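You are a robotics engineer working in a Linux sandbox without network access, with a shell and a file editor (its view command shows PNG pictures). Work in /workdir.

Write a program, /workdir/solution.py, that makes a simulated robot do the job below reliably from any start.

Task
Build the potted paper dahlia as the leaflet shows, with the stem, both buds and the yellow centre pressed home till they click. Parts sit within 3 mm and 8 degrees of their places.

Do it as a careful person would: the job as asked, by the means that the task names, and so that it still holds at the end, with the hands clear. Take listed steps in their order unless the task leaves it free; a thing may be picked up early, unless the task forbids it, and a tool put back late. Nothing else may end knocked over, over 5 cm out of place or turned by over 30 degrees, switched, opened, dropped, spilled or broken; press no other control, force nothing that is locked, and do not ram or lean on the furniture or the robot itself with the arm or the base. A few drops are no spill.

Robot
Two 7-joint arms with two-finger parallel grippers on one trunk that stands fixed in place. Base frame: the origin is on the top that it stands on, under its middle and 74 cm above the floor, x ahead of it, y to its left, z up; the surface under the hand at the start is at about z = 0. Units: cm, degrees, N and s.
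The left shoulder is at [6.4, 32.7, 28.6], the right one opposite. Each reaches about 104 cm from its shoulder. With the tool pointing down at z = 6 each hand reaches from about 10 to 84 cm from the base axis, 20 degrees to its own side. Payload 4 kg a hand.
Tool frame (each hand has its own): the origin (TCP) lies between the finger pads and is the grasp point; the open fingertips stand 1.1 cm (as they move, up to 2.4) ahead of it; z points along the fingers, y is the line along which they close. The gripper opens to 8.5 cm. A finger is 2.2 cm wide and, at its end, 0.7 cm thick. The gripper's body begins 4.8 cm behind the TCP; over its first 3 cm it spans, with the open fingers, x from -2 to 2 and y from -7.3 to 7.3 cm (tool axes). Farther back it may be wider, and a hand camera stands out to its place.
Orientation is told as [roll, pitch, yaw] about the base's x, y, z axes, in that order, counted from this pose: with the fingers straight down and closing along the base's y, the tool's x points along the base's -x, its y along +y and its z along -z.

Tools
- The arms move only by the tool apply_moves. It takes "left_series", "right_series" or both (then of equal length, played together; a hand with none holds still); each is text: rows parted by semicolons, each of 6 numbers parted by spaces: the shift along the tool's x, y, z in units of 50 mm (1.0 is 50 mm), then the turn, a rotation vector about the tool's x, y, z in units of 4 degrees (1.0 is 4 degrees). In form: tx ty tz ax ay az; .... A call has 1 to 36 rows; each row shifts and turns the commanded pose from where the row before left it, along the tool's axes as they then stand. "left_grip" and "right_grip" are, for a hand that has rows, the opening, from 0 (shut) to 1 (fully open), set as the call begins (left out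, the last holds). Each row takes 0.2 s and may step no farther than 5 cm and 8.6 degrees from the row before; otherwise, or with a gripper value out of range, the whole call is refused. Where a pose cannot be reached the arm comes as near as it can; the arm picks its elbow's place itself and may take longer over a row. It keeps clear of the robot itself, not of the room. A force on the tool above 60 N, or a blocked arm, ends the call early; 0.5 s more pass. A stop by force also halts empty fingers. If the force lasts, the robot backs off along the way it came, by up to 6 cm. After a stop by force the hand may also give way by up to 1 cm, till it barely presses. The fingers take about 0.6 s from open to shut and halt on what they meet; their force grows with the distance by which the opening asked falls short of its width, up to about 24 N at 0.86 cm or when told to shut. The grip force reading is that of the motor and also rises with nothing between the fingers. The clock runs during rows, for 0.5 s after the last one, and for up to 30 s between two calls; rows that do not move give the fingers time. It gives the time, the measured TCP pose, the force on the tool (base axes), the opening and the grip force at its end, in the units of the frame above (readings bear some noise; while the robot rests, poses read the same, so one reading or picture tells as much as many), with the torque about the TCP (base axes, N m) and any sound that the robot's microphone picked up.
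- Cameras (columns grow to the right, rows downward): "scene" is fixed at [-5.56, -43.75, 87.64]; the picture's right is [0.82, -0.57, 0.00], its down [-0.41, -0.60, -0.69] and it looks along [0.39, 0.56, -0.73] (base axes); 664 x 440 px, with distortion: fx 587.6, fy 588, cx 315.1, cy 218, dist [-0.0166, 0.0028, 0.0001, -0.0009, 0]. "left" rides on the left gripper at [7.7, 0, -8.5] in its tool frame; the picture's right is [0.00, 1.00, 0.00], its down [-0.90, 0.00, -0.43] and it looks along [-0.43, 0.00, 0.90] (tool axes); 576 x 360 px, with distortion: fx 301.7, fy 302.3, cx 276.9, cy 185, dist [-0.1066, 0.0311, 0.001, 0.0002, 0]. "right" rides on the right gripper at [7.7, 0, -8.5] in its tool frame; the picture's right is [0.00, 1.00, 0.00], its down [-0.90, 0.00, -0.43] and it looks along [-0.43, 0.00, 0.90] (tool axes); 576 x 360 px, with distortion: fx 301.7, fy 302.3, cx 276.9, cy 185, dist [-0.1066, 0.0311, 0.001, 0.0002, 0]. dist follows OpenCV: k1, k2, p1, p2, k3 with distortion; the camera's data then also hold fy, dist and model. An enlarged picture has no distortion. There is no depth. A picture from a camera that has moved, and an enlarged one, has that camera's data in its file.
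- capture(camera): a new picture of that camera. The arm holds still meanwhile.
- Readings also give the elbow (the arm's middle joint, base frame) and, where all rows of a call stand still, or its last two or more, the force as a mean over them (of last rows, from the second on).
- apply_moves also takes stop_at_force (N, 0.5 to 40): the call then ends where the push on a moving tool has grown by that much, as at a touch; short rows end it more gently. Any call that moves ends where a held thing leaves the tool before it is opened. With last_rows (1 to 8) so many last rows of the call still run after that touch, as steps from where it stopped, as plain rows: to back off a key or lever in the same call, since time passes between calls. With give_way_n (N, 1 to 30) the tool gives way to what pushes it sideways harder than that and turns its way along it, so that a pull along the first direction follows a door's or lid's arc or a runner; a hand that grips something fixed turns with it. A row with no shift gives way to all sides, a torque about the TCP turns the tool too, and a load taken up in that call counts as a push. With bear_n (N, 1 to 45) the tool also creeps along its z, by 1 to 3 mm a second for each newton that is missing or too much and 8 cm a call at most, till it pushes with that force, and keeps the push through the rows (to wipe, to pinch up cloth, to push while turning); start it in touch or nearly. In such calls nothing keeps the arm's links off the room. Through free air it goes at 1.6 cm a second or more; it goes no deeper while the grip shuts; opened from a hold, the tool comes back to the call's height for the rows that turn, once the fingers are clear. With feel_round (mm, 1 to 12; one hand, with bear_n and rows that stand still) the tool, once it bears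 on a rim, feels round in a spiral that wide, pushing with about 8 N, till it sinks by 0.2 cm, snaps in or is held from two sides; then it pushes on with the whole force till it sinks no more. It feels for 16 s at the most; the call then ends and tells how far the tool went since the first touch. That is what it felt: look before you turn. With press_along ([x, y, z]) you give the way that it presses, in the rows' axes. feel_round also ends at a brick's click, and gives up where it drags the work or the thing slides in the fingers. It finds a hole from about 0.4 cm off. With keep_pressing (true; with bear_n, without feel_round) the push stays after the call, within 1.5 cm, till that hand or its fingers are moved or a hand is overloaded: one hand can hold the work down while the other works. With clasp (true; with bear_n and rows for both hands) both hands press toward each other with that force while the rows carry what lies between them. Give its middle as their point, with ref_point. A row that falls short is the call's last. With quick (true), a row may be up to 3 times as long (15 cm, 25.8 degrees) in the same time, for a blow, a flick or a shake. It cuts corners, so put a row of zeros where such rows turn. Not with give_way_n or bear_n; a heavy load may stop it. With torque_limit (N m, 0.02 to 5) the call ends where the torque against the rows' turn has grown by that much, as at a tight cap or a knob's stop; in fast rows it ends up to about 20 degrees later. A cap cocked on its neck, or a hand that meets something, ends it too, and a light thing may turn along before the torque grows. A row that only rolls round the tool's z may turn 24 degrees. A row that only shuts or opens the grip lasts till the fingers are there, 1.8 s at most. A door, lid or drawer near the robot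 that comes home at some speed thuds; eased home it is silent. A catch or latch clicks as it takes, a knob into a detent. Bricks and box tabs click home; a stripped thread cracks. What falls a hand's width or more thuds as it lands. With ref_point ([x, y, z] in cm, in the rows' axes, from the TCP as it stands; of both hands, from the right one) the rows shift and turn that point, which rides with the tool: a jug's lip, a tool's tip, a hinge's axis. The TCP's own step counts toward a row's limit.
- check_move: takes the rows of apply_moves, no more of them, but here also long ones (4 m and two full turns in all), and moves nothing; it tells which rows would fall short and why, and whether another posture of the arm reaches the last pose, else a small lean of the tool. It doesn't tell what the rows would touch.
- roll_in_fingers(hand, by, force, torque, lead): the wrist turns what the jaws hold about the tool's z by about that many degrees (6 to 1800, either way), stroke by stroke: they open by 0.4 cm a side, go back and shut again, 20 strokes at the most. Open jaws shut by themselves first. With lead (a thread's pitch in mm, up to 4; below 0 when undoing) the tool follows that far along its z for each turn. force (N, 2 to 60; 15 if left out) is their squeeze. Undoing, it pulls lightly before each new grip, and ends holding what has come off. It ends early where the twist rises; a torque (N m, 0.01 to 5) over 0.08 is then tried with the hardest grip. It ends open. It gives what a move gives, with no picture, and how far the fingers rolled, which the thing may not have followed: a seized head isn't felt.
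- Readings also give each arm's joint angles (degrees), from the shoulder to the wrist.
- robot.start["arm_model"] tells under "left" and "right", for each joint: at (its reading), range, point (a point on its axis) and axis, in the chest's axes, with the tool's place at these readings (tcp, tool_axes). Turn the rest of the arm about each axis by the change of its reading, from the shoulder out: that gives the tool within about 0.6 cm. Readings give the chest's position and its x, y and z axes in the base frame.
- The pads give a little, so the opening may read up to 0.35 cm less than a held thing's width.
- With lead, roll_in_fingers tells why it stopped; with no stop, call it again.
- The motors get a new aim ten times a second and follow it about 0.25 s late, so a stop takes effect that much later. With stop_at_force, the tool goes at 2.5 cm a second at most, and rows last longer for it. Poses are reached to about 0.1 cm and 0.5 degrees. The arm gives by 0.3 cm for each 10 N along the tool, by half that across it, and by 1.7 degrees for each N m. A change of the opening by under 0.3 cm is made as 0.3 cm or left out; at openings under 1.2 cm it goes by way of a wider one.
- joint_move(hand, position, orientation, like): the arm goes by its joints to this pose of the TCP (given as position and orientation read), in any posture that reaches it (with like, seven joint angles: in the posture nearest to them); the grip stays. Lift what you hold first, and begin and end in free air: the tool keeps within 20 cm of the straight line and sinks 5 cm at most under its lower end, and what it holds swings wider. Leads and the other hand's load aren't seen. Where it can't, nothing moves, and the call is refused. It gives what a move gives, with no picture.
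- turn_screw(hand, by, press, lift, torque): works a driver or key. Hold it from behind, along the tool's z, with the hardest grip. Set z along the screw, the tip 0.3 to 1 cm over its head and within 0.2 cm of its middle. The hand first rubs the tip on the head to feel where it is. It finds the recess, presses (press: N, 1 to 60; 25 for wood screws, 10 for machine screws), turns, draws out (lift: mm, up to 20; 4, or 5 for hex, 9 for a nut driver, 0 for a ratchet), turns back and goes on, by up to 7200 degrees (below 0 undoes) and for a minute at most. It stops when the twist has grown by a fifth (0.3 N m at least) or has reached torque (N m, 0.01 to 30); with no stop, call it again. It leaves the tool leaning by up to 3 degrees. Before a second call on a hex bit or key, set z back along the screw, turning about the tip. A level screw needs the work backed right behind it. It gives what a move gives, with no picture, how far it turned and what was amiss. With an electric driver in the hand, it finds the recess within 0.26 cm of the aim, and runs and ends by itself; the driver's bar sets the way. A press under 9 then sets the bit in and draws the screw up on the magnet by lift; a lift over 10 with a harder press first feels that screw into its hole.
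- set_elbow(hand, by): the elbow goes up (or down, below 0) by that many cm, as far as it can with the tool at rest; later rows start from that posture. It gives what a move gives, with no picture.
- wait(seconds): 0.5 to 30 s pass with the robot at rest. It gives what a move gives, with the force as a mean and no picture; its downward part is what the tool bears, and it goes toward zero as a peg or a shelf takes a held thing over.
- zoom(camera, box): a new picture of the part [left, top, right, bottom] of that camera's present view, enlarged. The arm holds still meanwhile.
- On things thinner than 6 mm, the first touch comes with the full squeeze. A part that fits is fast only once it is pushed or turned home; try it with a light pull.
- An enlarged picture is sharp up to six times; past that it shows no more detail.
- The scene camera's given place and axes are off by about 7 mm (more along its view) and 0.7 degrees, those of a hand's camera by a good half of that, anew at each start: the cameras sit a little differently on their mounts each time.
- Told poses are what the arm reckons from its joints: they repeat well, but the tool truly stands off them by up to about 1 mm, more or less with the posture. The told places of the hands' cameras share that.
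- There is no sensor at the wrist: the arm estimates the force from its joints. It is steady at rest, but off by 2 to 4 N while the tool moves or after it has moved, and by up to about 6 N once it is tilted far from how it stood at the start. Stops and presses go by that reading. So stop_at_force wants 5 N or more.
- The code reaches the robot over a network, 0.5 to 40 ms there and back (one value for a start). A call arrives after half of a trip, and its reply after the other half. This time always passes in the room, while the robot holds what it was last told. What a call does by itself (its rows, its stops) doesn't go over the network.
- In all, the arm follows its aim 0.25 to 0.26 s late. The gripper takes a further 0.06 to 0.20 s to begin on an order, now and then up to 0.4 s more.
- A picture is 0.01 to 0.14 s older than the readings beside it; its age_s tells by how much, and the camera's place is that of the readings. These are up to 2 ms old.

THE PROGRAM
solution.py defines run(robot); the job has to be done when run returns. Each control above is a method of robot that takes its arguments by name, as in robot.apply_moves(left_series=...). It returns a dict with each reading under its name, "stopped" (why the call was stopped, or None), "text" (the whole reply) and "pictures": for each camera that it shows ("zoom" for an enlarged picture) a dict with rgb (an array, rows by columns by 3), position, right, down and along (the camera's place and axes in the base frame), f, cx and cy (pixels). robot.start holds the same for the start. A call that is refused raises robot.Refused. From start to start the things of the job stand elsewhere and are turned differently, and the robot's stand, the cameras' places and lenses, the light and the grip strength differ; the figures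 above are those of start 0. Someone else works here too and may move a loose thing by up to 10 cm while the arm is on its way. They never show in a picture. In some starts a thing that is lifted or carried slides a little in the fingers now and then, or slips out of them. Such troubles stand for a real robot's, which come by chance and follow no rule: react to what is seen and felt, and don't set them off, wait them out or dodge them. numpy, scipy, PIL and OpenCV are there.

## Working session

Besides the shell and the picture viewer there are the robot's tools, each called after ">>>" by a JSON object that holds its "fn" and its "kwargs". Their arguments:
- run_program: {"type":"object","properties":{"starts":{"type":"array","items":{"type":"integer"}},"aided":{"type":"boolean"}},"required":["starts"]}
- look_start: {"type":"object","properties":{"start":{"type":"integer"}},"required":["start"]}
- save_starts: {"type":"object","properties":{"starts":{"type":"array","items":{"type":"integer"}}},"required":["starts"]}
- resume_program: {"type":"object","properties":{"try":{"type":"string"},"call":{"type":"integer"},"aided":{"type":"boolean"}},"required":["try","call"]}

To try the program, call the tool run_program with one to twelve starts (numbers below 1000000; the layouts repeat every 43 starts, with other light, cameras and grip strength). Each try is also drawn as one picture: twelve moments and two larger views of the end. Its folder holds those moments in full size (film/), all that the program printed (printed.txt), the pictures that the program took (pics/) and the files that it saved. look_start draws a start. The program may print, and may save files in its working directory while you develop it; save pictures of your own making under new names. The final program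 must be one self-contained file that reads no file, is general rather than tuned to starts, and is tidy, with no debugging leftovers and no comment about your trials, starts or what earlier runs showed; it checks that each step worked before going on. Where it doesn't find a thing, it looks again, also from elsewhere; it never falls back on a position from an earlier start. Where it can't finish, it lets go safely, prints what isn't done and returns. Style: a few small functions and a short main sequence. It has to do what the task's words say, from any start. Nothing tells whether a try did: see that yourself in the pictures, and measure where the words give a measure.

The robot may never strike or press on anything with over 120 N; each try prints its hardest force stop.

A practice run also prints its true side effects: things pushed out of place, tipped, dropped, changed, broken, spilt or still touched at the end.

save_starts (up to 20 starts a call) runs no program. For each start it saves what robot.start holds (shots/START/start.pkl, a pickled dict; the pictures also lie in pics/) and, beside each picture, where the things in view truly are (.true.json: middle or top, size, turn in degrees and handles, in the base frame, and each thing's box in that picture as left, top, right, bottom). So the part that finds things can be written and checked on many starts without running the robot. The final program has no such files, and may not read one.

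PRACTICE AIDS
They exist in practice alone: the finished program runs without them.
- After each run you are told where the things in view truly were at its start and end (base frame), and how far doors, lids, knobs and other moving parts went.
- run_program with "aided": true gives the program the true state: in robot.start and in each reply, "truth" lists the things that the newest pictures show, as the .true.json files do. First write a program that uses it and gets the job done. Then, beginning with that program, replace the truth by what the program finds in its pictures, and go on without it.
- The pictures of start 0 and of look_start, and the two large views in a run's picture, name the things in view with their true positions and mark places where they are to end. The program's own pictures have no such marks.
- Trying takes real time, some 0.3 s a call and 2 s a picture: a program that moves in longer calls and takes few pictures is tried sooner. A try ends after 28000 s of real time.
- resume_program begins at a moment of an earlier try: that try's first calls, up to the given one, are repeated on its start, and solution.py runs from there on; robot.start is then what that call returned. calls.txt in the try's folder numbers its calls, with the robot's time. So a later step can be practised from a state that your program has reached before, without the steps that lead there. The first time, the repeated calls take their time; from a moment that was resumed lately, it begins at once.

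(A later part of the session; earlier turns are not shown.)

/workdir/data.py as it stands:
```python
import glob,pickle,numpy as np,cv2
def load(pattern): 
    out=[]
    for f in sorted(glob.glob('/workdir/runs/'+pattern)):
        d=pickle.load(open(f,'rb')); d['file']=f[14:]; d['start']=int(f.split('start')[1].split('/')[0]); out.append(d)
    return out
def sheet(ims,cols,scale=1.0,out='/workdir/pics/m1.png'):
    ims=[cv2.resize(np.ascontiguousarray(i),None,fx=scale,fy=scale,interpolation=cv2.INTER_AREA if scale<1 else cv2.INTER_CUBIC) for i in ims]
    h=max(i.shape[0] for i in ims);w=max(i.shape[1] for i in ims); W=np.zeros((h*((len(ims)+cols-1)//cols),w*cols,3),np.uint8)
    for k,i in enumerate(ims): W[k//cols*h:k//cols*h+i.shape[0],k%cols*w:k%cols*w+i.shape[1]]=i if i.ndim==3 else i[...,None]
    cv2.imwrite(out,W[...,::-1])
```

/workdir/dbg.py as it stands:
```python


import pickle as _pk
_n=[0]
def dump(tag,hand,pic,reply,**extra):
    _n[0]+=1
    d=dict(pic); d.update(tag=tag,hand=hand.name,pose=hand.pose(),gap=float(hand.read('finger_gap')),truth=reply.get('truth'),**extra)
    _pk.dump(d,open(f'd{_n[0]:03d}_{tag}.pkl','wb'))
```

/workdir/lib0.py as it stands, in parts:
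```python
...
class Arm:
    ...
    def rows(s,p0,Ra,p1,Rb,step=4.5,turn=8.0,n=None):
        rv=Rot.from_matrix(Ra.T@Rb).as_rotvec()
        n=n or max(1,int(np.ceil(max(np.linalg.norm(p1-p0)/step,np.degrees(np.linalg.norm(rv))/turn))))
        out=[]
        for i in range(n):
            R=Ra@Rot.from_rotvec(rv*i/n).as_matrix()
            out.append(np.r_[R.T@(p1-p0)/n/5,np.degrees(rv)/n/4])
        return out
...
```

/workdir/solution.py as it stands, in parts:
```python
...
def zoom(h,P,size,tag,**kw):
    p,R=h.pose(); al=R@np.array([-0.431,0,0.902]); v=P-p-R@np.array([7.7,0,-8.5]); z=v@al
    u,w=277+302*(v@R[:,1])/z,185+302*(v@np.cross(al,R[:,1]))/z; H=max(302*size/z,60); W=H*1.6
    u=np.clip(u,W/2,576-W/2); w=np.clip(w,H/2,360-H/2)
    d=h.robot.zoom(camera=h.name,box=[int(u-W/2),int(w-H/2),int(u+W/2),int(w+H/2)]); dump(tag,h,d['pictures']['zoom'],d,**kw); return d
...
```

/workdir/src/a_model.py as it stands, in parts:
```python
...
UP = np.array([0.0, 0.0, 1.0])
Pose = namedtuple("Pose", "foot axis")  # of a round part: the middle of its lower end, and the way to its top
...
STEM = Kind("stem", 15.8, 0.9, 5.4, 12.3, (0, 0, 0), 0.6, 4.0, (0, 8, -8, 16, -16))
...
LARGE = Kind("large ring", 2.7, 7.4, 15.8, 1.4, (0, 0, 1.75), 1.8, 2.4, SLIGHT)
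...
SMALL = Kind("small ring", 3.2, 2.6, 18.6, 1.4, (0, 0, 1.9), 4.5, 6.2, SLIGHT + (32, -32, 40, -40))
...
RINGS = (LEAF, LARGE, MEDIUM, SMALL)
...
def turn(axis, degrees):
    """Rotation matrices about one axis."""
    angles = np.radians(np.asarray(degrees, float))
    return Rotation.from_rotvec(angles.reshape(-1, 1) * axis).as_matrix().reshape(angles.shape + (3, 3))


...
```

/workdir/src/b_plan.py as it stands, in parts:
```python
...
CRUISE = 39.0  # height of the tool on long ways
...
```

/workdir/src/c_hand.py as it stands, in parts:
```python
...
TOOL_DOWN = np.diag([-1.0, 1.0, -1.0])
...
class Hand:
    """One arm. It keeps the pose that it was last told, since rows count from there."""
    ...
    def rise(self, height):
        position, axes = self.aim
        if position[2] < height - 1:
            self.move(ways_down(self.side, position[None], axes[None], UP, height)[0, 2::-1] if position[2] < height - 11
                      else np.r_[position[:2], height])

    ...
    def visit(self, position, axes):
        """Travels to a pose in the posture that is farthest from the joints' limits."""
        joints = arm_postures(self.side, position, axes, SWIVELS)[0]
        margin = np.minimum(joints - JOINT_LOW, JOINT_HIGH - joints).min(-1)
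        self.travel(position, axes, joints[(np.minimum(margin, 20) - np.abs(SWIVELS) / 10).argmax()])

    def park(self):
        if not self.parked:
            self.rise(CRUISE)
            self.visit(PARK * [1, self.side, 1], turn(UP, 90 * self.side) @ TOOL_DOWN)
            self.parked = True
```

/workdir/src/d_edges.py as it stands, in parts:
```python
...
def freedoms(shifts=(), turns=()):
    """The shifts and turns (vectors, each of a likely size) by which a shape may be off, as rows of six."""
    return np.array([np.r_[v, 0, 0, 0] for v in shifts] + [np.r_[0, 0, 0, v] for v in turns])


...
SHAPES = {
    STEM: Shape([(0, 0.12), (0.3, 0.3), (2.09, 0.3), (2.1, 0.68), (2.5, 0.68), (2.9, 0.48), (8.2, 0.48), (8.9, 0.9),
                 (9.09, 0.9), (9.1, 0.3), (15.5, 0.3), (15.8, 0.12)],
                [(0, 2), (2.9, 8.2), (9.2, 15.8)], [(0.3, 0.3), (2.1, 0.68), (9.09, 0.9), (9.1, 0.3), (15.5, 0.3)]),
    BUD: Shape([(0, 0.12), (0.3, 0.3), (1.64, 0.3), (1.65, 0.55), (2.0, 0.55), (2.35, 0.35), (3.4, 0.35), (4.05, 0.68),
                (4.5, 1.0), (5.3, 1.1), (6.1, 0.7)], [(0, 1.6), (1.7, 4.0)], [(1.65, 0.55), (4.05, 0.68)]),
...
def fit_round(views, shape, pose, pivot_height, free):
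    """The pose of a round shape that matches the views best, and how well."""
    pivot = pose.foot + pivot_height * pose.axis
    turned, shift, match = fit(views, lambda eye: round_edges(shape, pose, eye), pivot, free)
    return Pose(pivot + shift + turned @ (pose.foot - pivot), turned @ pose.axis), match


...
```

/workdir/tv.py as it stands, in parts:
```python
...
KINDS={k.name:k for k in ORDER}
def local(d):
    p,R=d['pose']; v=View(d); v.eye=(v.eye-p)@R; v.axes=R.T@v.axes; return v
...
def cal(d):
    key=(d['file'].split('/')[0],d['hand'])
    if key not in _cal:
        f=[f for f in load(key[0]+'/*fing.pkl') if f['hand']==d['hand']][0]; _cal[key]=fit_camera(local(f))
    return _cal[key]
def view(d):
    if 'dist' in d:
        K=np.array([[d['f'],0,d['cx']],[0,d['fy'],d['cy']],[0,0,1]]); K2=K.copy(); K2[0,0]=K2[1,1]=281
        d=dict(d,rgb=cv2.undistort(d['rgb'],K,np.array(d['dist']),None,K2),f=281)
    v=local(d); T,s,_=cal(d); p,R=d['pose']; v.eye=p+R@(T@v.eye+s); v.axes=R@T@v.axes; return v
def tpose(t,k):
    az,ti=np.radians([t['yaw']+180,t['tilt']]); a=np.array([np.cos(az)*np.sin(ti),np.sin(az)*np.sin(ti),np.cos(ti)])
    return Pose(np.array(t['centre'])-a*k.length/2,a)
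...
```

```bash
cd /workdir && cat t_near.py t_near2.py t_cal.py lib0.py; cat last.sh pr.sh mont.py; ls runs/021_start1 | head -50
```

```text
from tv import *
D=load('021*/*near.pkl'); ims=[]
for name,k in KINDS.items():
    E=[];Q=[];n=0
    for d in D:
        if d['kind']!=name or d['thing']['tilt']==80: continue
        v=view(d); p0=tpose(d['thing'],k)
        if k in RINGS: p0=Pose(p0.foot*[1,1,0],UP)
        if k is STEM: p0=Pose(p0.foot*[1,1,0]+.7*UP,UP)
        free=freedoms([.25*X,.25*Y,.05*UP],[6*UP] if k in(BUD,CENTRE) else [])
        p,q=fit_round([v],SHAPES[k],p0,k.length/2,free); e=p.foot+p.axis*k.length/2-(p0.foot+p0.axis*k.length/2)
        E.append(np.r_[e@d['pose'][1],angle(p.axis,p0.axis)]);Q.append(q)
        if n<2 and k not in(MEDIUM,LARGE): ims.append(overlay(v,round_edges(SHAPES[k],p,v.eye)[0])); n+=1
    E=np.array(E); print(name,len(E),'mean',np.median(E,0).round(2),'sd',E.std(0).round(2),'max',abs(E).max(0).round(2),'match',np.min(Q).round(2),np.mean(Q).round(2))
sheet(ims,4)
from tv import *
D=load('021*/*near.pkl');H=load('021*/*high.pkl'); rows={}
for d,h in zip(D,H):
    k=KINDS[d['kind']]
    if k not in (LARGE,SMALL,STEM): continue
    s=''
    for dd in (d,h):
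        v=view(dd); p0=tpose(d['thing'],k)
        if k in RINGS: p0=Pose(p0.foot*[1,1,0],UP)
        if k is STEM: p0=Pose(p0.foot*[1,1,0]+.7*UP,UP)
        p,q=fit_round([v],SHAPES[k],p0,k.length/2,freedoms([.25*X,.25*Y,.01*UP])); e=p.foot-p0.foot
        s+=' (%+.2f %+.2f)'%(*(e@d['pose'][1])[:2],)
    rows.setdefault((d['start'],d['hand'],str(local(d).eye.round(2)),str(cal(d)[1].round(2))),[]).append(k.name[:3]+s)
for k,v in rows.items():
    if len(v)>1: print(*k,' | '.join(v))
from data import *
exec(''.join(open('/workdir/src/'+f).read() for f in ('a_model.py','b_plan.py','d_edges.py')))
from scipy.optimize import minimize
def pad_lines(G):
    a,b,c,d,e,f,g=G
    return np.array([[[-1.1,f,-0.6],[-1.1,f,-3.5]],[[1.1,a,-0.6],[1.1,a,-3.5]],[[1.1,b,-0.6],[1.1,b,-3.5]],[[1.1,.2,-c],[1.1,.65,-c]],[[-.5,0,d],[.5,0,d]],[[1.0,.15,-e],[1.0,.65,-e]],[[-.9,g,-c],[.9,g,-c]]])
def edges(G):
    one=pad_lines(G)+[0,4.26,1.1]; return straight_edges(np.r_[one,one*[1,-1,1]])
def local(d):
    p,R=d['pose']; v=View(d); v.eye=(v.eye-p)@R; v.axes=R.T@v.axes; return v
def calib(v,G):
    E=edges(G); return fit([v],lambda e:E,np.zeros(3),freedoms(np.eye(3)*0.3,np.eye(3)*0.4),rounds=24)
if __name__=='__main__':
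    F=load('021*/*fing.pkl'); V=[local(d) for d in F]; G=np.array([.115,.75,3.75,0,.1,0,0])
    for it in range(3):
        C=[calib(v,G) for v in V]
        print(G.round(3),np.mean([c[2] for c in C]).round(3),'shift',np.mean([c[1] for c in C],0).round(2),np.std([c[1] for c in C],0).round(2),'rot',np.mean([Rotation.from_matrix(c[0]).as_rotvec(degrees=True) for c in C],0).round(2),np.std([Rotation.from_matrix(c[0]).as_rotvec(degrees=True) for c in C],0).round(2))
        for j in range(7):
            best=[]
            for dv in np.arange(-.15,.151,.01):
                g=G.copy(); g[j]+=dv; P,T=edges(g)
                best.append((np.mean([v.edginess((P@c[0].T+c[1])[None],(T@c[0].T)[None],1.2).mean() for v,c in zip(V,C)]),g[j]))
            G[j]=max(best)[1]
    ims=[]
    for d,v,c in list(zip(F,V,C))[:4]:
        im=cv2.resize(d['rgb'],None,fx=2,fy=2,interpolation=cv2.INTER_CUBIC); im=(255*(im/255)**.7).astype(np.uint8)
        for u in v.pixels(edges(G)[0]@c[0].T+c[1]): cv2.circle(im,tuple(np.round((u+.5)*2-.5).astype(int)),1,(255,0,0),-1)
        ims.append(np.hstack([im[260:700,60:440],im[260:700,740:1120]]))
    sheet(ims[1:4:2],2)
    C2=[calib(v,G) for v in V];C3=[calib(v,G) for v in V]
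    print('repeat',np.abs([a[1]-b[1] for a,b in zip(C2,C3)]).max(0).round(3),np.abs([Rotation.from_matrix(a[0]@b[0].T).as_rotvec(degrees=True) for a,b in zip(C2,C3)]).max(0).round(2),np.round([c[2] for c in C2],2))
import numpy as np, cv2
from scipy.spatial.transform import Rotation as Rot
R0=np.diag([-1.,1.,-1.])
def ori(roll=0,pitch=0,yaw=0): return Rot.from_euler('xyz',[roll,pitch,yaw],degrees=True).as_matrix()@R0
def eul(R): return Rot.from_matrix(R@R0).as_euler('xyz',degrees=True)
class Arm:
    def __init__(s,robot,name,state):
        s.r=robot;s.n=name;s.st=state;s.cmd=s.pose()
    def pose(s):
        d=s.st['last']; return np.array(d[s.n+'_position']),ori(*d[s.n+'_orientation'])
    def rows(s,p0,Ra,p1,Rb,step=4.5,turn=8.0,n=None):
        rv=Rot.from_matrix(Ra.T@Rb).as_rotvec()
        n=n or max(1,int(np.ceil(max(np.linalg.norm(p1-p0)/step,np.degrees(np.linalg.norm(rv))/turn))))
        out=[]
        for i in range(n):
            R=Ra@Rot.from_rotvec(rv*i/n).as_matrix()
            out.append(np.r_[R.T@(p1-p0)/n/5,np.degrees(rv)/n/4])
        return out
    def play(s,rows,grip=None,**kw):
        for i in range(0,len(rows),36):
            a={s.n+'_series':'; '.join(' '.join('%.5f'%v for v in r) for r in rows[i:i+36])}
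            if grip is not None: a[s.n+'_grip']=grip
            s.st['last']=d=s.r.apply_moves(**a,**kw)
            if d['stopped']: print('stopped',d['stopped'][:(300 if 'limit' in d['stopped'] else 70)]); break
        return d
    def go(s,p,R=None,grip=None,step=4.5,**kw):
        p0,Ra=s.cmd; R=Ra if R is None else R; p=np.array(p,float)
        d=s.play(s.rows(p0,Ra,np.array(p,float),R,step),grip,**kw)
        q,Q=s.pose(); s.cmd=(p,R)
        if d['stopped'] or np.linalg.norm(q-p)>0.3: s.cmd=(q,Q)
        print(s.n,'go',np.round(p,2),'err',np.round(q-p,2),np.degrees(Rot.from_matrix(Q@R.T).as_rotvec()).round(2),'F',d[s.n+'_wrist_force'],'gap',d[s.n+'_finger_gap'],'J',d[s.n+'_joint angles'])
        return d
    def grip(s,g):
        d=s.play([np.zeros(6)],g); print(s.n,'grip',g,d[s.n+'_finger_gap'],d[s.n+'_finger_force']); return d
CAM=np.array([7.7,0,-8.5]); ALONG=np.array([-0.431,0,0.902])
def look_pose(target,R,dist):
    return np.array(target)-R@ALONG*dist-R@CAM
def project(pic,P):
    P=np.atleast_2d(P)-pic['position']; x=P@pic['right']/(P@pic['along']); y=P@pic['down']/(P@pic['along'])
    k=pic.get('dist',np.zeros(5)); r2=x*x+y*y; g=1+k[0]*r2+k[1]*r2*r2
    xd=x*g+2*k[2]*x*y+k[3]*(r2+2*x*x); yd=y*g+k[2]*(r2+2*y*y)+2*k[3]*x*y
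    return np.c_[pic['cx']+pic['f']*xd,pic['cy']+pic.get('fy',pic['f'])*yd]
def save(name,pic):
    import pickle
    cv2.imwrite(name+'.png',pic['rgb'][:,:,::-1]); pickle.dump(pic,open(name+'.pkl','wb'))

def rz(a):
    a=np.asarray(a,float);c,s,o,z=np.cos(a),np.sin(a),np.ones_like(a),np.zeros_like(a)
    return np.stack([c,-s,z,s,c,z,z,z,o],-1).reshape(a.shape+(3,3))
def ry(a):
    a=np.asarray(a,float);c,s,o,z=np.cos(a),np.sin(a),np.ones_like(a),np.zeros_like(a)
    return np.stack([c,z,s,z,o,z,-s,z,c],-1).reshape(a.shape+(3,3))
L1,L2,L3=42.08,31.44,30.95
FL=np.diag([-1.,-1,1])
LO=np.array([-175,-126,-175,2,-175,-117,-175]);HI=np.array([175,126,175,145,175,117,175])
def ik(hand,p,R,q3):
    sg=1 if hand=='left' else -1; S=np.array([6,33*sg,28.58])
    w=p-L3*R[...,2]-S; D=np.linalg.norm(w,axis=-1)
    q4=np.arccos(np.clip((D*D-L1*L1-L2*L2)/(2*L1*L2),-1,1)); a,b=L2*np.sin(q4),L1+L2*np.cos(q4)
    t=np.radians(q3)*sg+0*D; lat=a*np.sin(t); r2=w[...,0]**2+w[...,1]**2-lat**2
    rho=np.sqrt(np.maximum(r2,1e-6))
    q2=np.arctan2(rho,w[...,2])-np.arctan2(a*np.cos(t),b); q1=np.arctan2(w[...,1],w[...,0])-np.arctan2(lat,rho)
    M=np.swapaxes(rz(q1)@ry(q2)@rz(t)@ry(q4),-1,-2)@R@FL
    q5=np.arctan2(M[...,1,2],M[...,0,2]);q6=np.arccos(np.clip(M[...,2,2],-1,1));q7=np.arctan2(M[...,2,1],-M[...,2,0])
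    q=np.degrees(np.stack([-sg*q1,q2,sg*t,q4+0*t,sg*q5,q6,sg*q7],-1))
    q[...,3]=np.where(r2>0,q[...,3],0)
    return q
def fk(hand,q):
    sg=1 if hand=='left' else -1; S=np.array([6,33*sg,28.58]); q=np.radians(q)
    A=rz(-sg*q[...,0])@ry(q[...,1]); B=A@rz(sg*q[...,2])@ry(q[...,3]); C=B@rz(sg*q[...,4])@ry(q[...,5])@rz(sg*q[...,6])@FL
    E=S+L1*A[...,2];W=E+L2*B[...,2]
    return E,W,W+L3*C[...,2],C
def margin(q): return np.minimum(q-LO,HI-q).min(-1)
def best_q(hand,p,R):
    q=ik(hand,np.array(p,float),R,np.arange(-60,61,10.)); m=np.minimum(margin(q),25)-0.1*abs(q[:,2]); return q[m.argmax()]
def jgo(A,p,R):
    q=best_q(A.n,p,R); t0=A.st['last']['time_s']
    d=A.r.joint_move(hand=A.n,position=[float(v) for v in p],orientation=[float(v) for v in eul(R)],like=[float(v) for v in q]); A.st['last']=d
    pp,Q=A.pose(); A.cmd=(np.array(p,float),R)
    print(A.n,'jgo',np.round(p,1),'want',q.round(),'got',d[A.n+'_joint angles'],'err',np.round(pp-p,2),np.degrees(Rot.from_matrix(Q@R.T).as_rotvec()).round(2),'dt',round(d['time_s']-t0,1),d['stopped'])
def zoom_at(robot,cam,pic,P,w,name):
    u,v=project(pic,P)[0]; H,W=pic['rgb'].shape[:2]; h=w*H/W
    u=np.clip(u,w/2,W-w/2); v=np.clip(v,h/2,H-h/2)
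    d=robot.zoom(camera=cam,box=[int(u-w/2),int(v-h/2),int(u+w/2),int(v+h/2)]); save(name,d['pictures']['zoom']); return d
def campic(A):
    p,R=A.pose(); al=R@ALONG; rt=R[:,1]
    return dict(position=p+R@CAM,along=al,right=rt,down=np.cross(al,rt),f=301.7,cx=276.9,cy=185,rgb=np.zeros((360,576)))
def snap(A,P,w,name): return zoom_at(A.r,A.n,campic(A),np.array(P,float),w,name)
def tr(d,name): return [t for t in d['truth'] if name in t['name']]
def show(d,name):
    for t in tr(d,name): print('   TRUE',t['name'],t['centre'],'yaw',t['yaw'],'tilt',t['tilt'],t['foot_top_z'])
def brief(d,h):
    print('   ',d[h+'_position'],d[h+'_orientation'],'F',d[h+'_wrist_force'],'M',d[h+'_moment'],'gap',d[h+'_finger_gap'],d[h+'_finger_force'],'| stopped:',str(d['stopped'])[:110],'|',[ (k,v) for k,v in d.items() if not k.startswith(('left_','right_','chest')) and k not in('text','truth','pictures','stopped','arm_model') and not k.startswith(('stopped in','left j','right j'))])

def axis(az,tilt):
    az,tilt=np.radians([az,tilt]); return np.array([np.cos(az)*np.sin(tilt),np.sin(az)*np.sin(tilt),np.cos(tilt)])
def tool_for(a,n,th):
    th=np.radians(th); n=n-a*(n@a); n=n/np.linalg.norm(n)
    z=-a*np.cos(th)+n*np.sin(th); x=-a*np.sin(th)-n*np.cos(th)
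    return np.c_[x,np.cross(z,x),z]
UP=np.array([0,0,1.])
#!/bin/bash
# montage of the s*.png of the newest run
d=$(ls -d /workdir/runs/* | tail -1); cd $d; echo $d
python3 /workdir/mont.py /workdir/pics/m1.png ${1:-3} ${2:-1} $(ls s*.png | sort -V)
#!/bin/bash
d=$(ls -d /workdir/runs/* | tail -1); sed 's/("right joints allow[^)]*)//; s/("left joints allow[^)]*)//' $d/printed.txt | cut -c1-${1:-220}
import sys
from PIL import Image
def mont(files,cols,out,scale=1.0):
    ims=[Image.open(f).convert('RGB') for f in files]
    w=max(i.width for i in ims); h=max(i.height for i in ims)
    W=Image.new('RGB',(w*cols,h*((len(ims)+cols-1)//cols)))
    for i,m in enumerate(ims): W.paste(m,((i%cols)*w,(i//cols)*h))
    if scale!=1: W=W.resize((int(W.width*scale),int(W.height*scale)),Image.LANCZOS)
    W.save(out)
if __name__=='__main__':
    mont(sys.argv[4:],int(sys.argv[2]),sys.argv[1],float(sys.argv[3]))
calls.txt
d001_survey.pkl
d002_survey.pkl
d003_fing.pkl
d004_survey.pkl
d005_survey.pkl
d006_fing.pkl
d007_high.pkl
d008_near.pkl
d009_high.pkl
d010_near.pkl
d011_high.pkl
d012_near.pkl
d013_high.pkl
d014_near.pkl
d015_high.pkl
d016_near.pkl
d017_high.pkl
d018_near.pkl
d019_high.pkl
d020_near.pkl
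film
film.png
pics
printed.txt
solution.py
```

View /workdir/start0/pics/000_scene.png

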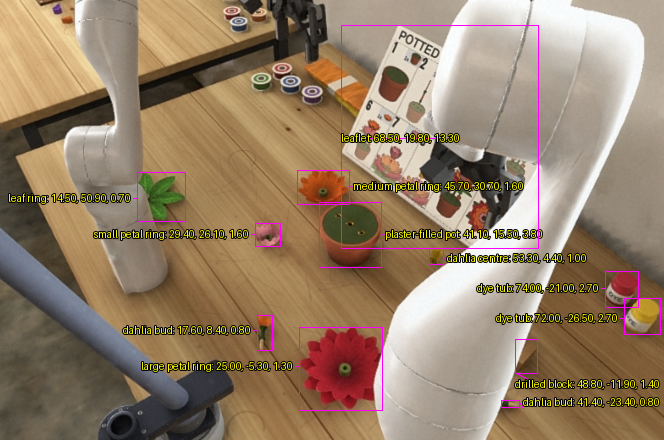

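```bash
cd /workdir && cat > t_near2.py <<'EOF'
from tv import *
D=load('021*/*near.pkl');H=load('021*/*high.pkl'); rows={}
for d,h in zip(D,H):
    k=KINDS[d['kind']]
    if k not in (LARGE,SMALL,STEM): continue
    s=''
    for dd in (d,h):
        v=view(dd); p0=tpose(d['thing'],k)
        if k in RINGS: p0=Pose(p0.foot*[1,1,0],UP)
        if k is STEM: p0=Pose(p0.foot*[1,1,0]+.7*UP,UP)
        p,q=fit_round([v],SHAPES[k],p0,k.length/2,freedoms([.25*X,.25*Y,.01*UP])); e=p.foot-p0.foot
        s+=' (%+.2f %+.2f)'%(*(e@d['pose'][1])[:2],)
    rows.setdefault((d['start'],d['hand'],str(cal(d)[1].round(2)),str(Rotation.from_matrix(cal(d)[0]).as_rotvec(degrees=True).round(2))),[]).append(k.name[:3]+s)
for k,v in rows.items():
    if len(v)>1: print(*k,' | '.join(v))
for d in load('021_start1/*.pkl'):
    v=local(d); print(d['tag'],d['hand'],v.eye.round(3),Rotation.from_matrix(v.axes).as_rotvec(degrees=True).round(2),d.get('age_s'))
EOF
python3 t_near2.py
```

```text
1 right [ 0.03 -0.14 -0.16] [ 0.4   0.41 -0.3 ] sma (-0.10 +0.03) (-0.06 +0.03) | ste (-0.11 +0.16) (+0.03 +0.15)
10 left [-0.1   0.15 -0.06] [ 0.08  0.22 -0.18] lar (+0.07 +0.11) (+0.39 -0.02) | sma (+0.00 +0.01) (+0.20 -0.05)
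2 right [-0.65 -0.01  0.23] [-0.05  0.12  0.26] sma (-0.16 +0.05) (-0.34 -0.00) | ste (-0.25 +0.17) (-0.30 +0.02)
20 right [ 0.33 -0.08  0.1 ] [-0.22  0.06  0.4 ] sma (-0.11 +0.01) (-0.10 -0.09) | ste (-0.13 +0.01) (-0.08 -0.21)
22 left [-0.24 -0.18  0.12] [-0.13 -0.01  0.17] lar (+0.05 -0.06) (+0.24 -0.09) | ste (+0.20 -0.05) (+0.24 -0.13)
26 right [-0.23  0.15  0.22] [ 0.17  0.35 -0.26] sma (-0.01 +0.27) (+0.10 +0.28) | ste (+0.03 +0.21) (+0.17 +0.03)
3 right [-0.42  0.1   0.02] [ 0.09  0.09 -0.25] lar (+0.19 +0.15) (+0.13 +0.13) | ste (+0.23 +0.13) (+0.27 +0.16)
36 right [ 0.28  0.54 -0.02] [-0.01  0.12 -0.03] sma (+0.04 -0.06) (+0.16 -0.18) | ste (-0.11 -0.02) (+0.03 -0.12)
37 right [-0.19  0.54 -0.15] [-0.52  0.16  0.25] sma (+0.17 -0.13) (+0.23 -0.24) | ste (-0.11 -0.11) (+0.05 -0.22)
41 right [ 0.32 -0.22  0.03] [-0.25  0.16  0.3 ] sma (+0.12 +0.09) (+0.11 +0.06) | ste (+0.21 +0.03) (+0.29 -0.18)
5 left [-0.14 -0.43  0.15] [0.19 0.37 0.27] lar (-0.03 -0.27) (+0.02 -0.13) | sma (-0.04 -0.04) (+0.39 -0.22) | ste (-0.11 +0.15) (+0.01 +0.26)
7 right [-0.23 -0.15  0.06] [-0.13  0.39  0.21] sma (+0.21 -0.19) (+0.32 -0.31) | ste (-0.07 -0.28) (+0.07 -0.44)
survey left [ 7.76  -0.111 -8.51 ] [-20.03 -19.88  88.33] 0.046
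survey left [ 7.76  -0.128 -8.5  ] [-20.01 -19.86  88.36] 0.026
fing left [ 7.76  -0.128 -8.5  ] [-20.01 -19.86  88.36] 0.033
survey right [ 7.785 -0.025 -8.564] [-19.98 -20.04  88.33] 0.016
survey right [ 7.78  -0.045 -8.53 ] [-19.97 -20.11  88.34] 0.03
fing right [ 7.79  -0.045 -8.53 ] [-19.97 -20.11  88.34] 0.037
high right [ 7.64  -0.078 -8.5  ] [-20.07 -20.    88.4 ] 0.042
near right [ 7.655 -0.053 -8.543] [-19.99 -19.96  88.4 ] 0.045
high right [ 7.632  0.095 -8.487] [-20.   -19.95  88.41] 0.043
near right [ 7.625  0.057 -8.547] [-19.94 -19.97  88.36] 0.029
high right [ 7.618 -0.024 -8.511] [-20.01 -19.9   88.41] 0.043
near right [ 7.626  0.011 -8.538] [-20.02 -19.91  88.34] 0.013
high right [ 7.619  0.074 -8.516] [-19.95 -19.95  88.38] 0.041
near right [ 7.626  0.059 -8.527] [-19.96 -19.87  88.39] 0.044
high left [ 7.745  0.071 -8.493] [-20.1  -19.97  88.39] 0.044
near left [ 7.75   0.066 -8.5  ] [-20.02 -19.93  88.38] 0.015
high left [ 7.679  0.132 -8.479] [-20.05 -20.    88.31] 0.019
near left [ 7.69   0.091 -8.481] [-20.06 -20.04  88.34] 0.023
high left [ 7.764  0.096 -8.44 ] [-20.08 -19.95  88.3 ] 0.037
near left [ 7.769  0.084 -8.43 ] [-20.08 -19.99  88.37] 0.024
```

```bash
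cd /workdir && cat > t_off.py <<'EOF'
from tv import *
for st in (1,2,3,7):
  for hand in ('left','right'):
    D=[d for d in load(f'021_start{st}/*.pkl') if d['hand']==hand]
    A=[];b=[]
    for d in D:
        p,R=d['pose']; e=np.array(d['position'])-p-R@[7.7,0,-8.5]
        A.append(np.c_[np.eye(3),R]); b.append(e)
        if st<3: print(st,hand,d['tag'],p.round(0),'base',e.round(2),'tool',(e@R).round(2))
    A=np.concatenate(A);b=np.concatenate(b); x=np.linalg.lstsq(A,b,rcond=0.05)[0]
    print(st,hand,'fit',x.round(3),'resid',(A@x-b).std().round(3),'raw',b.std().round(3))
EOF
python3 t_off.py
```

```text
1 left survey [34.  8. 42.] base [ 0.11 -0.06  0.01] tool [ 0.06 -0.11 -0.01]
1 left survey [34. 40. 42.] base [ 0.13 -0.06  0.  ] tool [ 0.06 -0.13  0.  ]
1 left fing [34. 40. 42.] base [ 0.13 -0.06  0.  ] tool [ 0.06 -0.13  0.  ]
1 left high [47. 40. 39.] base [ 0.05 -0.07 -0.01] tool [0.05 0.07 0.01]
1 left near [47. 40. 13.] base [ 0.05 -0.07 -0.  ] tool [0.05 0.07 0.  ]
1 left high [ 19. -20.  39.] base [ 0.1  -0.09 -0.02] tool [-0.02  0.13  0.02]
1 left near [ 23. -36.  13.] base [ 0.07 -0.06 -0.02] tool [-0.01  0.09  0.02]
1 left high [ 40. -16.  39.] base [ 0.1  -0.08 -0.03] tool [0.06 0.1  0.06]
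1 left near [ 46. -18.  13.] base [ 0.1  -0.07 -0.04] tool [0.07 0.08 0.07]
1 left fit [ 0.1   -0.076  0.03  -0.02  -0.014  0.04 ] resid 0.015 raw 0.069
1 right survey [34. -8. 42.] base [-0.02  0.09  0.06] tool [ 0.09 -0.02 -0.06]
1 right survey [ 34. -40.  42.] base [-0.04  0.08  0.03] tool [ 0.08 -0.04 -0.03]
1 right fing [ 34. -40.  42.] base [-0.04  0.09  0.03] tool [ 0.09 -0.04 -0.03]
1 right high [15.  7. 39.] base [-0.06  0.08  0.  ] tool [-0.06 -0.08  0.  ]
1 right near [15.  7. 13.] base [-0.04  0.05  0.04] tool [-0.04 -0.05 -0.04]
1 right high [ 42. -25.  45.] base [-0.05  0.11 -0.01] tool [-0.07  0.1   0.01]
1 right near [ 42. -25.  23.] base [-0.01  0.09  0.05] tool [-0.08  0.06 -0.05]
1 right high [49. -7. 39.] base [0.   0.08 0.02] tool [-0.08 -0.02 -0.01]
1 right near [53. -5. 13.] base [-0.03  0.06  0.04] tool [-0.07  0.01 -0.04]
1 right high [44. -8. 39.] base [-0.03  0.1   0.03] tool [-0.08  0.07 -0.02]
1 right near [46. -4. 13.] base [-0.02  0.09  0.04] tool [-0.07  0.06 -0.03]
1 right fit [-0.033  0.083  0.016 -0.007  0.    -0.014] resid 0.017 raw 0.051
2 left survey [34.  8. 42.] base [ 0.1  -0.03  0.  ] tool [ 0.03 -0.1   0.  ]
2 left survey [34. 40. 42.] base [ 0.11 -0.05 -0.01] tool [ 0.05 -0.11  0.01]
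2 left fing [34. 40. 42.] base [ 0.11 -0.06 -0.01] tool [ 0.06 -0.11  0.01]
2 left high [ 18. -18.  39.] base [ 0.09 -0.08  0.01] tool [ 0.09  0.08 -0.01]
2 left near [ 18. -20.  13.] base [ 0.04 -0.07  0.02] tool [ 0.05  0.07 -0.02]
2 left high [39. 13. 39.] base [ 0.07 -0.07 -0.02] tool [ 0.09 -0.01  0.04]
2 left near [43.  8. 13.] base [ 0.08 -0.04  0.03] tool [ 0.09 -0.03 -0.01]
2 left fit [ 0.096 -0.078 -0.007 -0.03  -0.004 -0.011] resid 0.014 raw 0.06
2 right survey [34. -8. 42.] base [-0.02  0.1  -0.04] tool [ 0.1  -0.02  0.04]
2 right survey [ 34. -40.  42.] base [-0.05  0.1   0.02] tool [ 0.1  -0.05 -0.02]
2 right fing [ 34. -40.  42.] base [-0.05  0.1   0.03] tool [ 0.1  -0.05 -0.03]
2 right high [22. 23. 39.] base [-0.04  0.06 -0.01] tool [-0.07  0.02  0.02]
2 right near [24. 38. 13.] base [-0.04  0.03 -0.05] tool [-0.03  0.03  0.06]
2 right high [32.  8. 39.] base [-0.02  0.07 -0.02] tool [-0.02 -0.07  0.02]
2 right near [32.  8. 13.] base [ 0.01  0.05 -0.03] tool [ 0.01 -0.05  0.03]
2 right high [33. 11. 39.] base [0.01 0.07 0.01] tool [ 0.01 -0.07 -0.01]
2 right near [40. 23. 13.] base [-0.    0.08 -0.02] tool [-0.   -0.08  0.02]
2 right high [ 39. -18.  45.] base [-0.06  0.03 -0.02] tool [0.   0.06 0.02]
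2 right near [ 39. -18.  23.] base [-0.07  0.04 -0.03] tool [0.   0.08 0.03]
2 right high [24.  1. 39.] base [ 0.01  0.01 -0.02] tool [-0.   -0.01  0.02]
2 right near [28. -3. 13.] base [-0.02  0.02 -0.  ] tool [-0.02  0.   -0.01]
2 right high [15. 22. 39.] base [-0.04  0.04 -0.01] tool [-0.03  0.04  0.02]
2 right near [15. 26. 13.] base [-0.04  0.01  0.  ] tool [-0.    0.04 -0.  ]
2 right fit [-0.041  0.061  0.07   0.039  0.     0.082] resid 0.016 raw 0.043
3 left fit [ 0.044  0.06   0.057 -0.023 -0.001  0.066] resid 0.011 raw 0.034
3 right fit [-0.042 -0.032  0.002 -0.027  0.003 -0.002] resid 0.018 raw 0.033
7 left fit [-0.122 -0.038  0.003 -0.033 -0.004  0.007] resid 0.011 raw 0.052
7 right fit [ 0.086 -0.011  0.091 -0.007 -0.001  0.069] resid 0.014 raw 0.041
```

```bash
cd /workdir && cat > t_near3.py <<'EOF'
from tv import *
D=load('021*/*near.pkl'); R_=[]
for d in D:
    k=KINDS[d['kind']]
    if k not in (LARGE,SMALL,STEM): continue
    v=view(d); p0=tpose(d['thing'],k)
    if k in RINGS: p0=Pose(p0.foot*[1,1,0],UP)
    if k is STEM: p0=Pose(p0.foot*[1,1,0]+.7*UP,UP)
    f=[f for f in load(d['file'].split('/')[0]+'/*fing.pkl') if f['hand']==d['hand']][0]
    p,R=d['pose']
    here=R@(local(d).eye-[7.7,0,-8.5]); there=R@(local(f).eye-[7.7,0,-8.5])
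    q,m=fit_round([v],SHAPES[k],p0,k.length/2,freedoms([.25*X,.25*Y,.01*UP])); e=q.foot-p0.foot
    # b: camera rigid on told tool
    eb=e-here+there
    R_.append(np.r_[e[:2],eb[:2],here[:2],(eb+here)[:2],(eb-here)[:2],(eb@R)[:2],((eb+here)@R)[:2]])
    print(d['start'],d['hand'],k.name[:3],R_[-1].round(2))
R_=np.array(R_); print('rms',np.sqrt((R_**2).mean(0)).round(3))
EOF
python3 t_near3.py
```

```text
1 right sma [-0.1  -0.03  0.03 -0.04 -0.04  0.05 -0.01  0.01  0.08 -0.09  0.03  0.04
 -0.01 -0.01]
1 right ste [-0.09  0.18 -0.08 -0.02 -0.01  0.09 -0.09  0.08 -0.07 -0.11  0.05  0.06
 -0.02  0.12]
1 left lar [ 0.15 -0.05 -0.01  0.12  0.07 -0.06  0.07  0.07 -0.08  0.18  0.1  -0.07
  0.09  0.02]
10 right ste [-0.02  0.12  0.08  0.04 -0.05  0.03  0.03  0.07  0.13  0.01 -0.07 -0.05
 -0.08  0.01]
10 left lar [ 0.1  -0.09  0.04 -0.    0.05 -0.01  0.09 -0.01 -0.02  0.    0.03  0.01
  0.08  0.03]
10 left sma [-0.01  0.   -0.04 -0.1   0.09  0.05  0.05 -0.05 -0.12 -0.14  0.1  -0.02
  0.02 -0.07]
2 right sma [-0.16 -0.05 -0.06 -0.09 -0.    0.08 -0.06 -0.01 -0.05 -0.17 -0.06  0.09
 -0.06  0.01]
2 right ste [-0.02  0.3   0.03  0.16 -0.07  0.04 -0.03  0.19  0.1   0.12 -0.15  0.05
 -0.15  0.12]
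2 left lar [-0.05 -0.21 -0.03 -0.04  0.04 -0.07  0.01 -0.11 -0.08  0.02 -0.03  0.04
  0.01  0.11]
20 right sma [ 0.05  0.1   0.02 -0.02 -0.    0.08  0.02  0.05  0.02 -0.1   0.01 -0.03
 -0.05  0.01]
20 right ste [ 0.06  0.12  0.02  0.02  0.01  0.06  0.03  0.08  0.02 -0.04 -0.03 -0.01
 -0.08  0.02]
20 left lar [-0.06 -0.04 -0.11 -0.04  0.05 -0.06 -0.06 -0.09 -0.16  0.02  0.09  0.08
  0.11  0.01]
22 right sma [ 0.2   0.05  0.07  0.01  0.07 -0.02  0.14 -0.01 -0.    0.03  0.07 -0.01
  0.14  0.01]
22 left lar [ 0.03 -0.08  0.03 -0.02 -0.09 -0.   -0.06 -0.03  0.12 -0.02  0.01 -0.04
  0.06  0.04]
22 left ste [-0.05 -0.2  -0.04 -0.14 -0.11 -0.01 -0.15 -0.15  0.06 -0.14  0.15 -0.04
  0.2   0.05]
26 right sma [-0.24 -0.12 -0.06 -0.13 -0.09  0.05 -0.15 -0.08  0.03 -0.18  0.08  0.12
 -0.01  0.17]
26 right ste [-0.2   0.08 -0.02 -0.04 -0.1   0.07 -0.12  0.03  0.09 -0.12  0.05 -0.01
  0.04  0.12]
26 left lar [ 0.14 -0.05  0.03  0.04  0.1   0.    0.12  0.04 -0.07  0.04  0.03 -0.04
  0.12 -0.04]
3 right lar [ 0.03 -0.24  0.05 -0.15 -0.06 -0.03 -0.01 -0.17  0.11 -0.12  0.14  0.07
  0.11  0.13]
3 right ste [-0.23 -0.14 -0.12 -0.06 -0.05 -0.01 -0.17 -0.08 -0.07 -0.05  0.12  0.07
  0.15  0.11]
3 left sma [ 0.08  0.36 -0.01  0.25  0.03  0.03  0.02  0.28 -0.04  0.22  0.24 -0.08
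  0.28 -0.05]
36 right sma [ 0.04  0.06  0.13 -0.03 -0.02  0.1   0.11  0.07  0.15 -0.13  0.13  0.03
  0.11 -0.07]
36 right ste [ 0.07  0.09  0.02 -0.06  0.03  0.09  0.04  0.02 -0.01 -0.15  0.05 -0.05
 -0.04 -0.02]
36 left lar [ 0.08 -0.07  0.02 -0.11  0.02 -0.08  0.04 -0.19  0.   -0.03  0.08 -0.07
  0.14 -0.13]
37 right sma [ 0.17  0.13  0.19  0.02  0.04  0.1   0.24  0.12  0.15 -0.08  0.19 -0.02
  0.24 -0.12]
37 right ste [ 0.15  0.04  0.06 -0.09  0.05  0.08  0.11 -0.01  0.01 -0.16  0.05 -0.1
 -0.04 -0.1 ]
37 left lar [ 0.11 -0.08  0.04 -0.07  0.03 -0.09  0.06 -0.16  0.01  0.02  0.04 -0.07
  0.11 -0.14]
41 right sma [ 0.13 -0.09  0.08 -0.   -0.05 -0.08  0.04 -0.08  0.13  0.07  0.08  0.
  0.04  0.08]
41 right ste [-0.13 -0.17 -0.03 -0.04 -0.05 -0.05 -0.08 -0.09  0.02  0.    0.06  0.01
  0.12  0.02]
41 left lar [-0.16 -0.2  -0.09 -0.22  0.03  0.15 -0.07 -0.07 -0.12 -0.37  0.24 -0.03
  0.09  0.02]
5 left lar [-0.03  0.27  0.03  0.1  -0.08  0.1  -0.05  0.2   0.11 -0.    0.03 -0.1
 -0.05 -0.2 ]
5 left sma [-0.05  0.02  0.03 -0.11 -0.07  0.05 -0.03 -0.05  0.1  -0.16 -0.03  0.11
 -0.06  0.03]
5 left ste [-0.07  0.17 -0.04  0.16 -0.08  0.06 -0.12  0.22  0.04  0.09 -0.12  0.12
 -0.13  0.22]
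7 right sma [ 0.21  0.19  0.13  0.09  0.06  0.    0.19  0.09  0.07  0.09  0.13 -0.09
  0.19 -0.09]
7 right ste [ 0.27 -0.08  0.1  -0.01  0.1  -0.    0.2  -0.01 -0.   -0.01 -0.04 -0.09
 -0.09 -0.18]
7 left lar [-0.06 -0.08 -0.07 -0.   -0.1  -0.02 -0.17 -0.03  0.04  0.02  0.03  0.06
  0.11  0.13]
rms [0.126 0.146 0.07  0.096 0.063 0.064 0.104 0.11  0.084 0.12  0.1   0.063
 0.115 0.098]
```

```bash
cd /workdir && cat > ex.py <<'EOF'
def run(robot):
    H={1:Hand(robot,1),-1:Hand(robot,-1)}
    for h in H.values(): h.rise(CRUISE)
    for h in sorted(H.values(),key=lambda h:-h.side*h.aim[0][1]): h.park()
    for h in H.values():
        R=turn(UP,90*h.side)@TOOL_DOWN
        for y in (8,40):
            h.visit(np.array([34.,y*h.side,42]),R)
            d=robot.zoom(camera=h.name,box=[0,0,576,360]); dump('survey',h,d['pictures']['zoom'],d)
        d=robot.zoom(camera=h.name,box=[80,130,480,360]); dump('fing',h,d['pictures']['zoom'],d)
        h.park()
EOF
cat src/a_model.py src/b_plan.py src/c_hand.py dbg.py ex.py > solution.py
```

```text
(no output)
```

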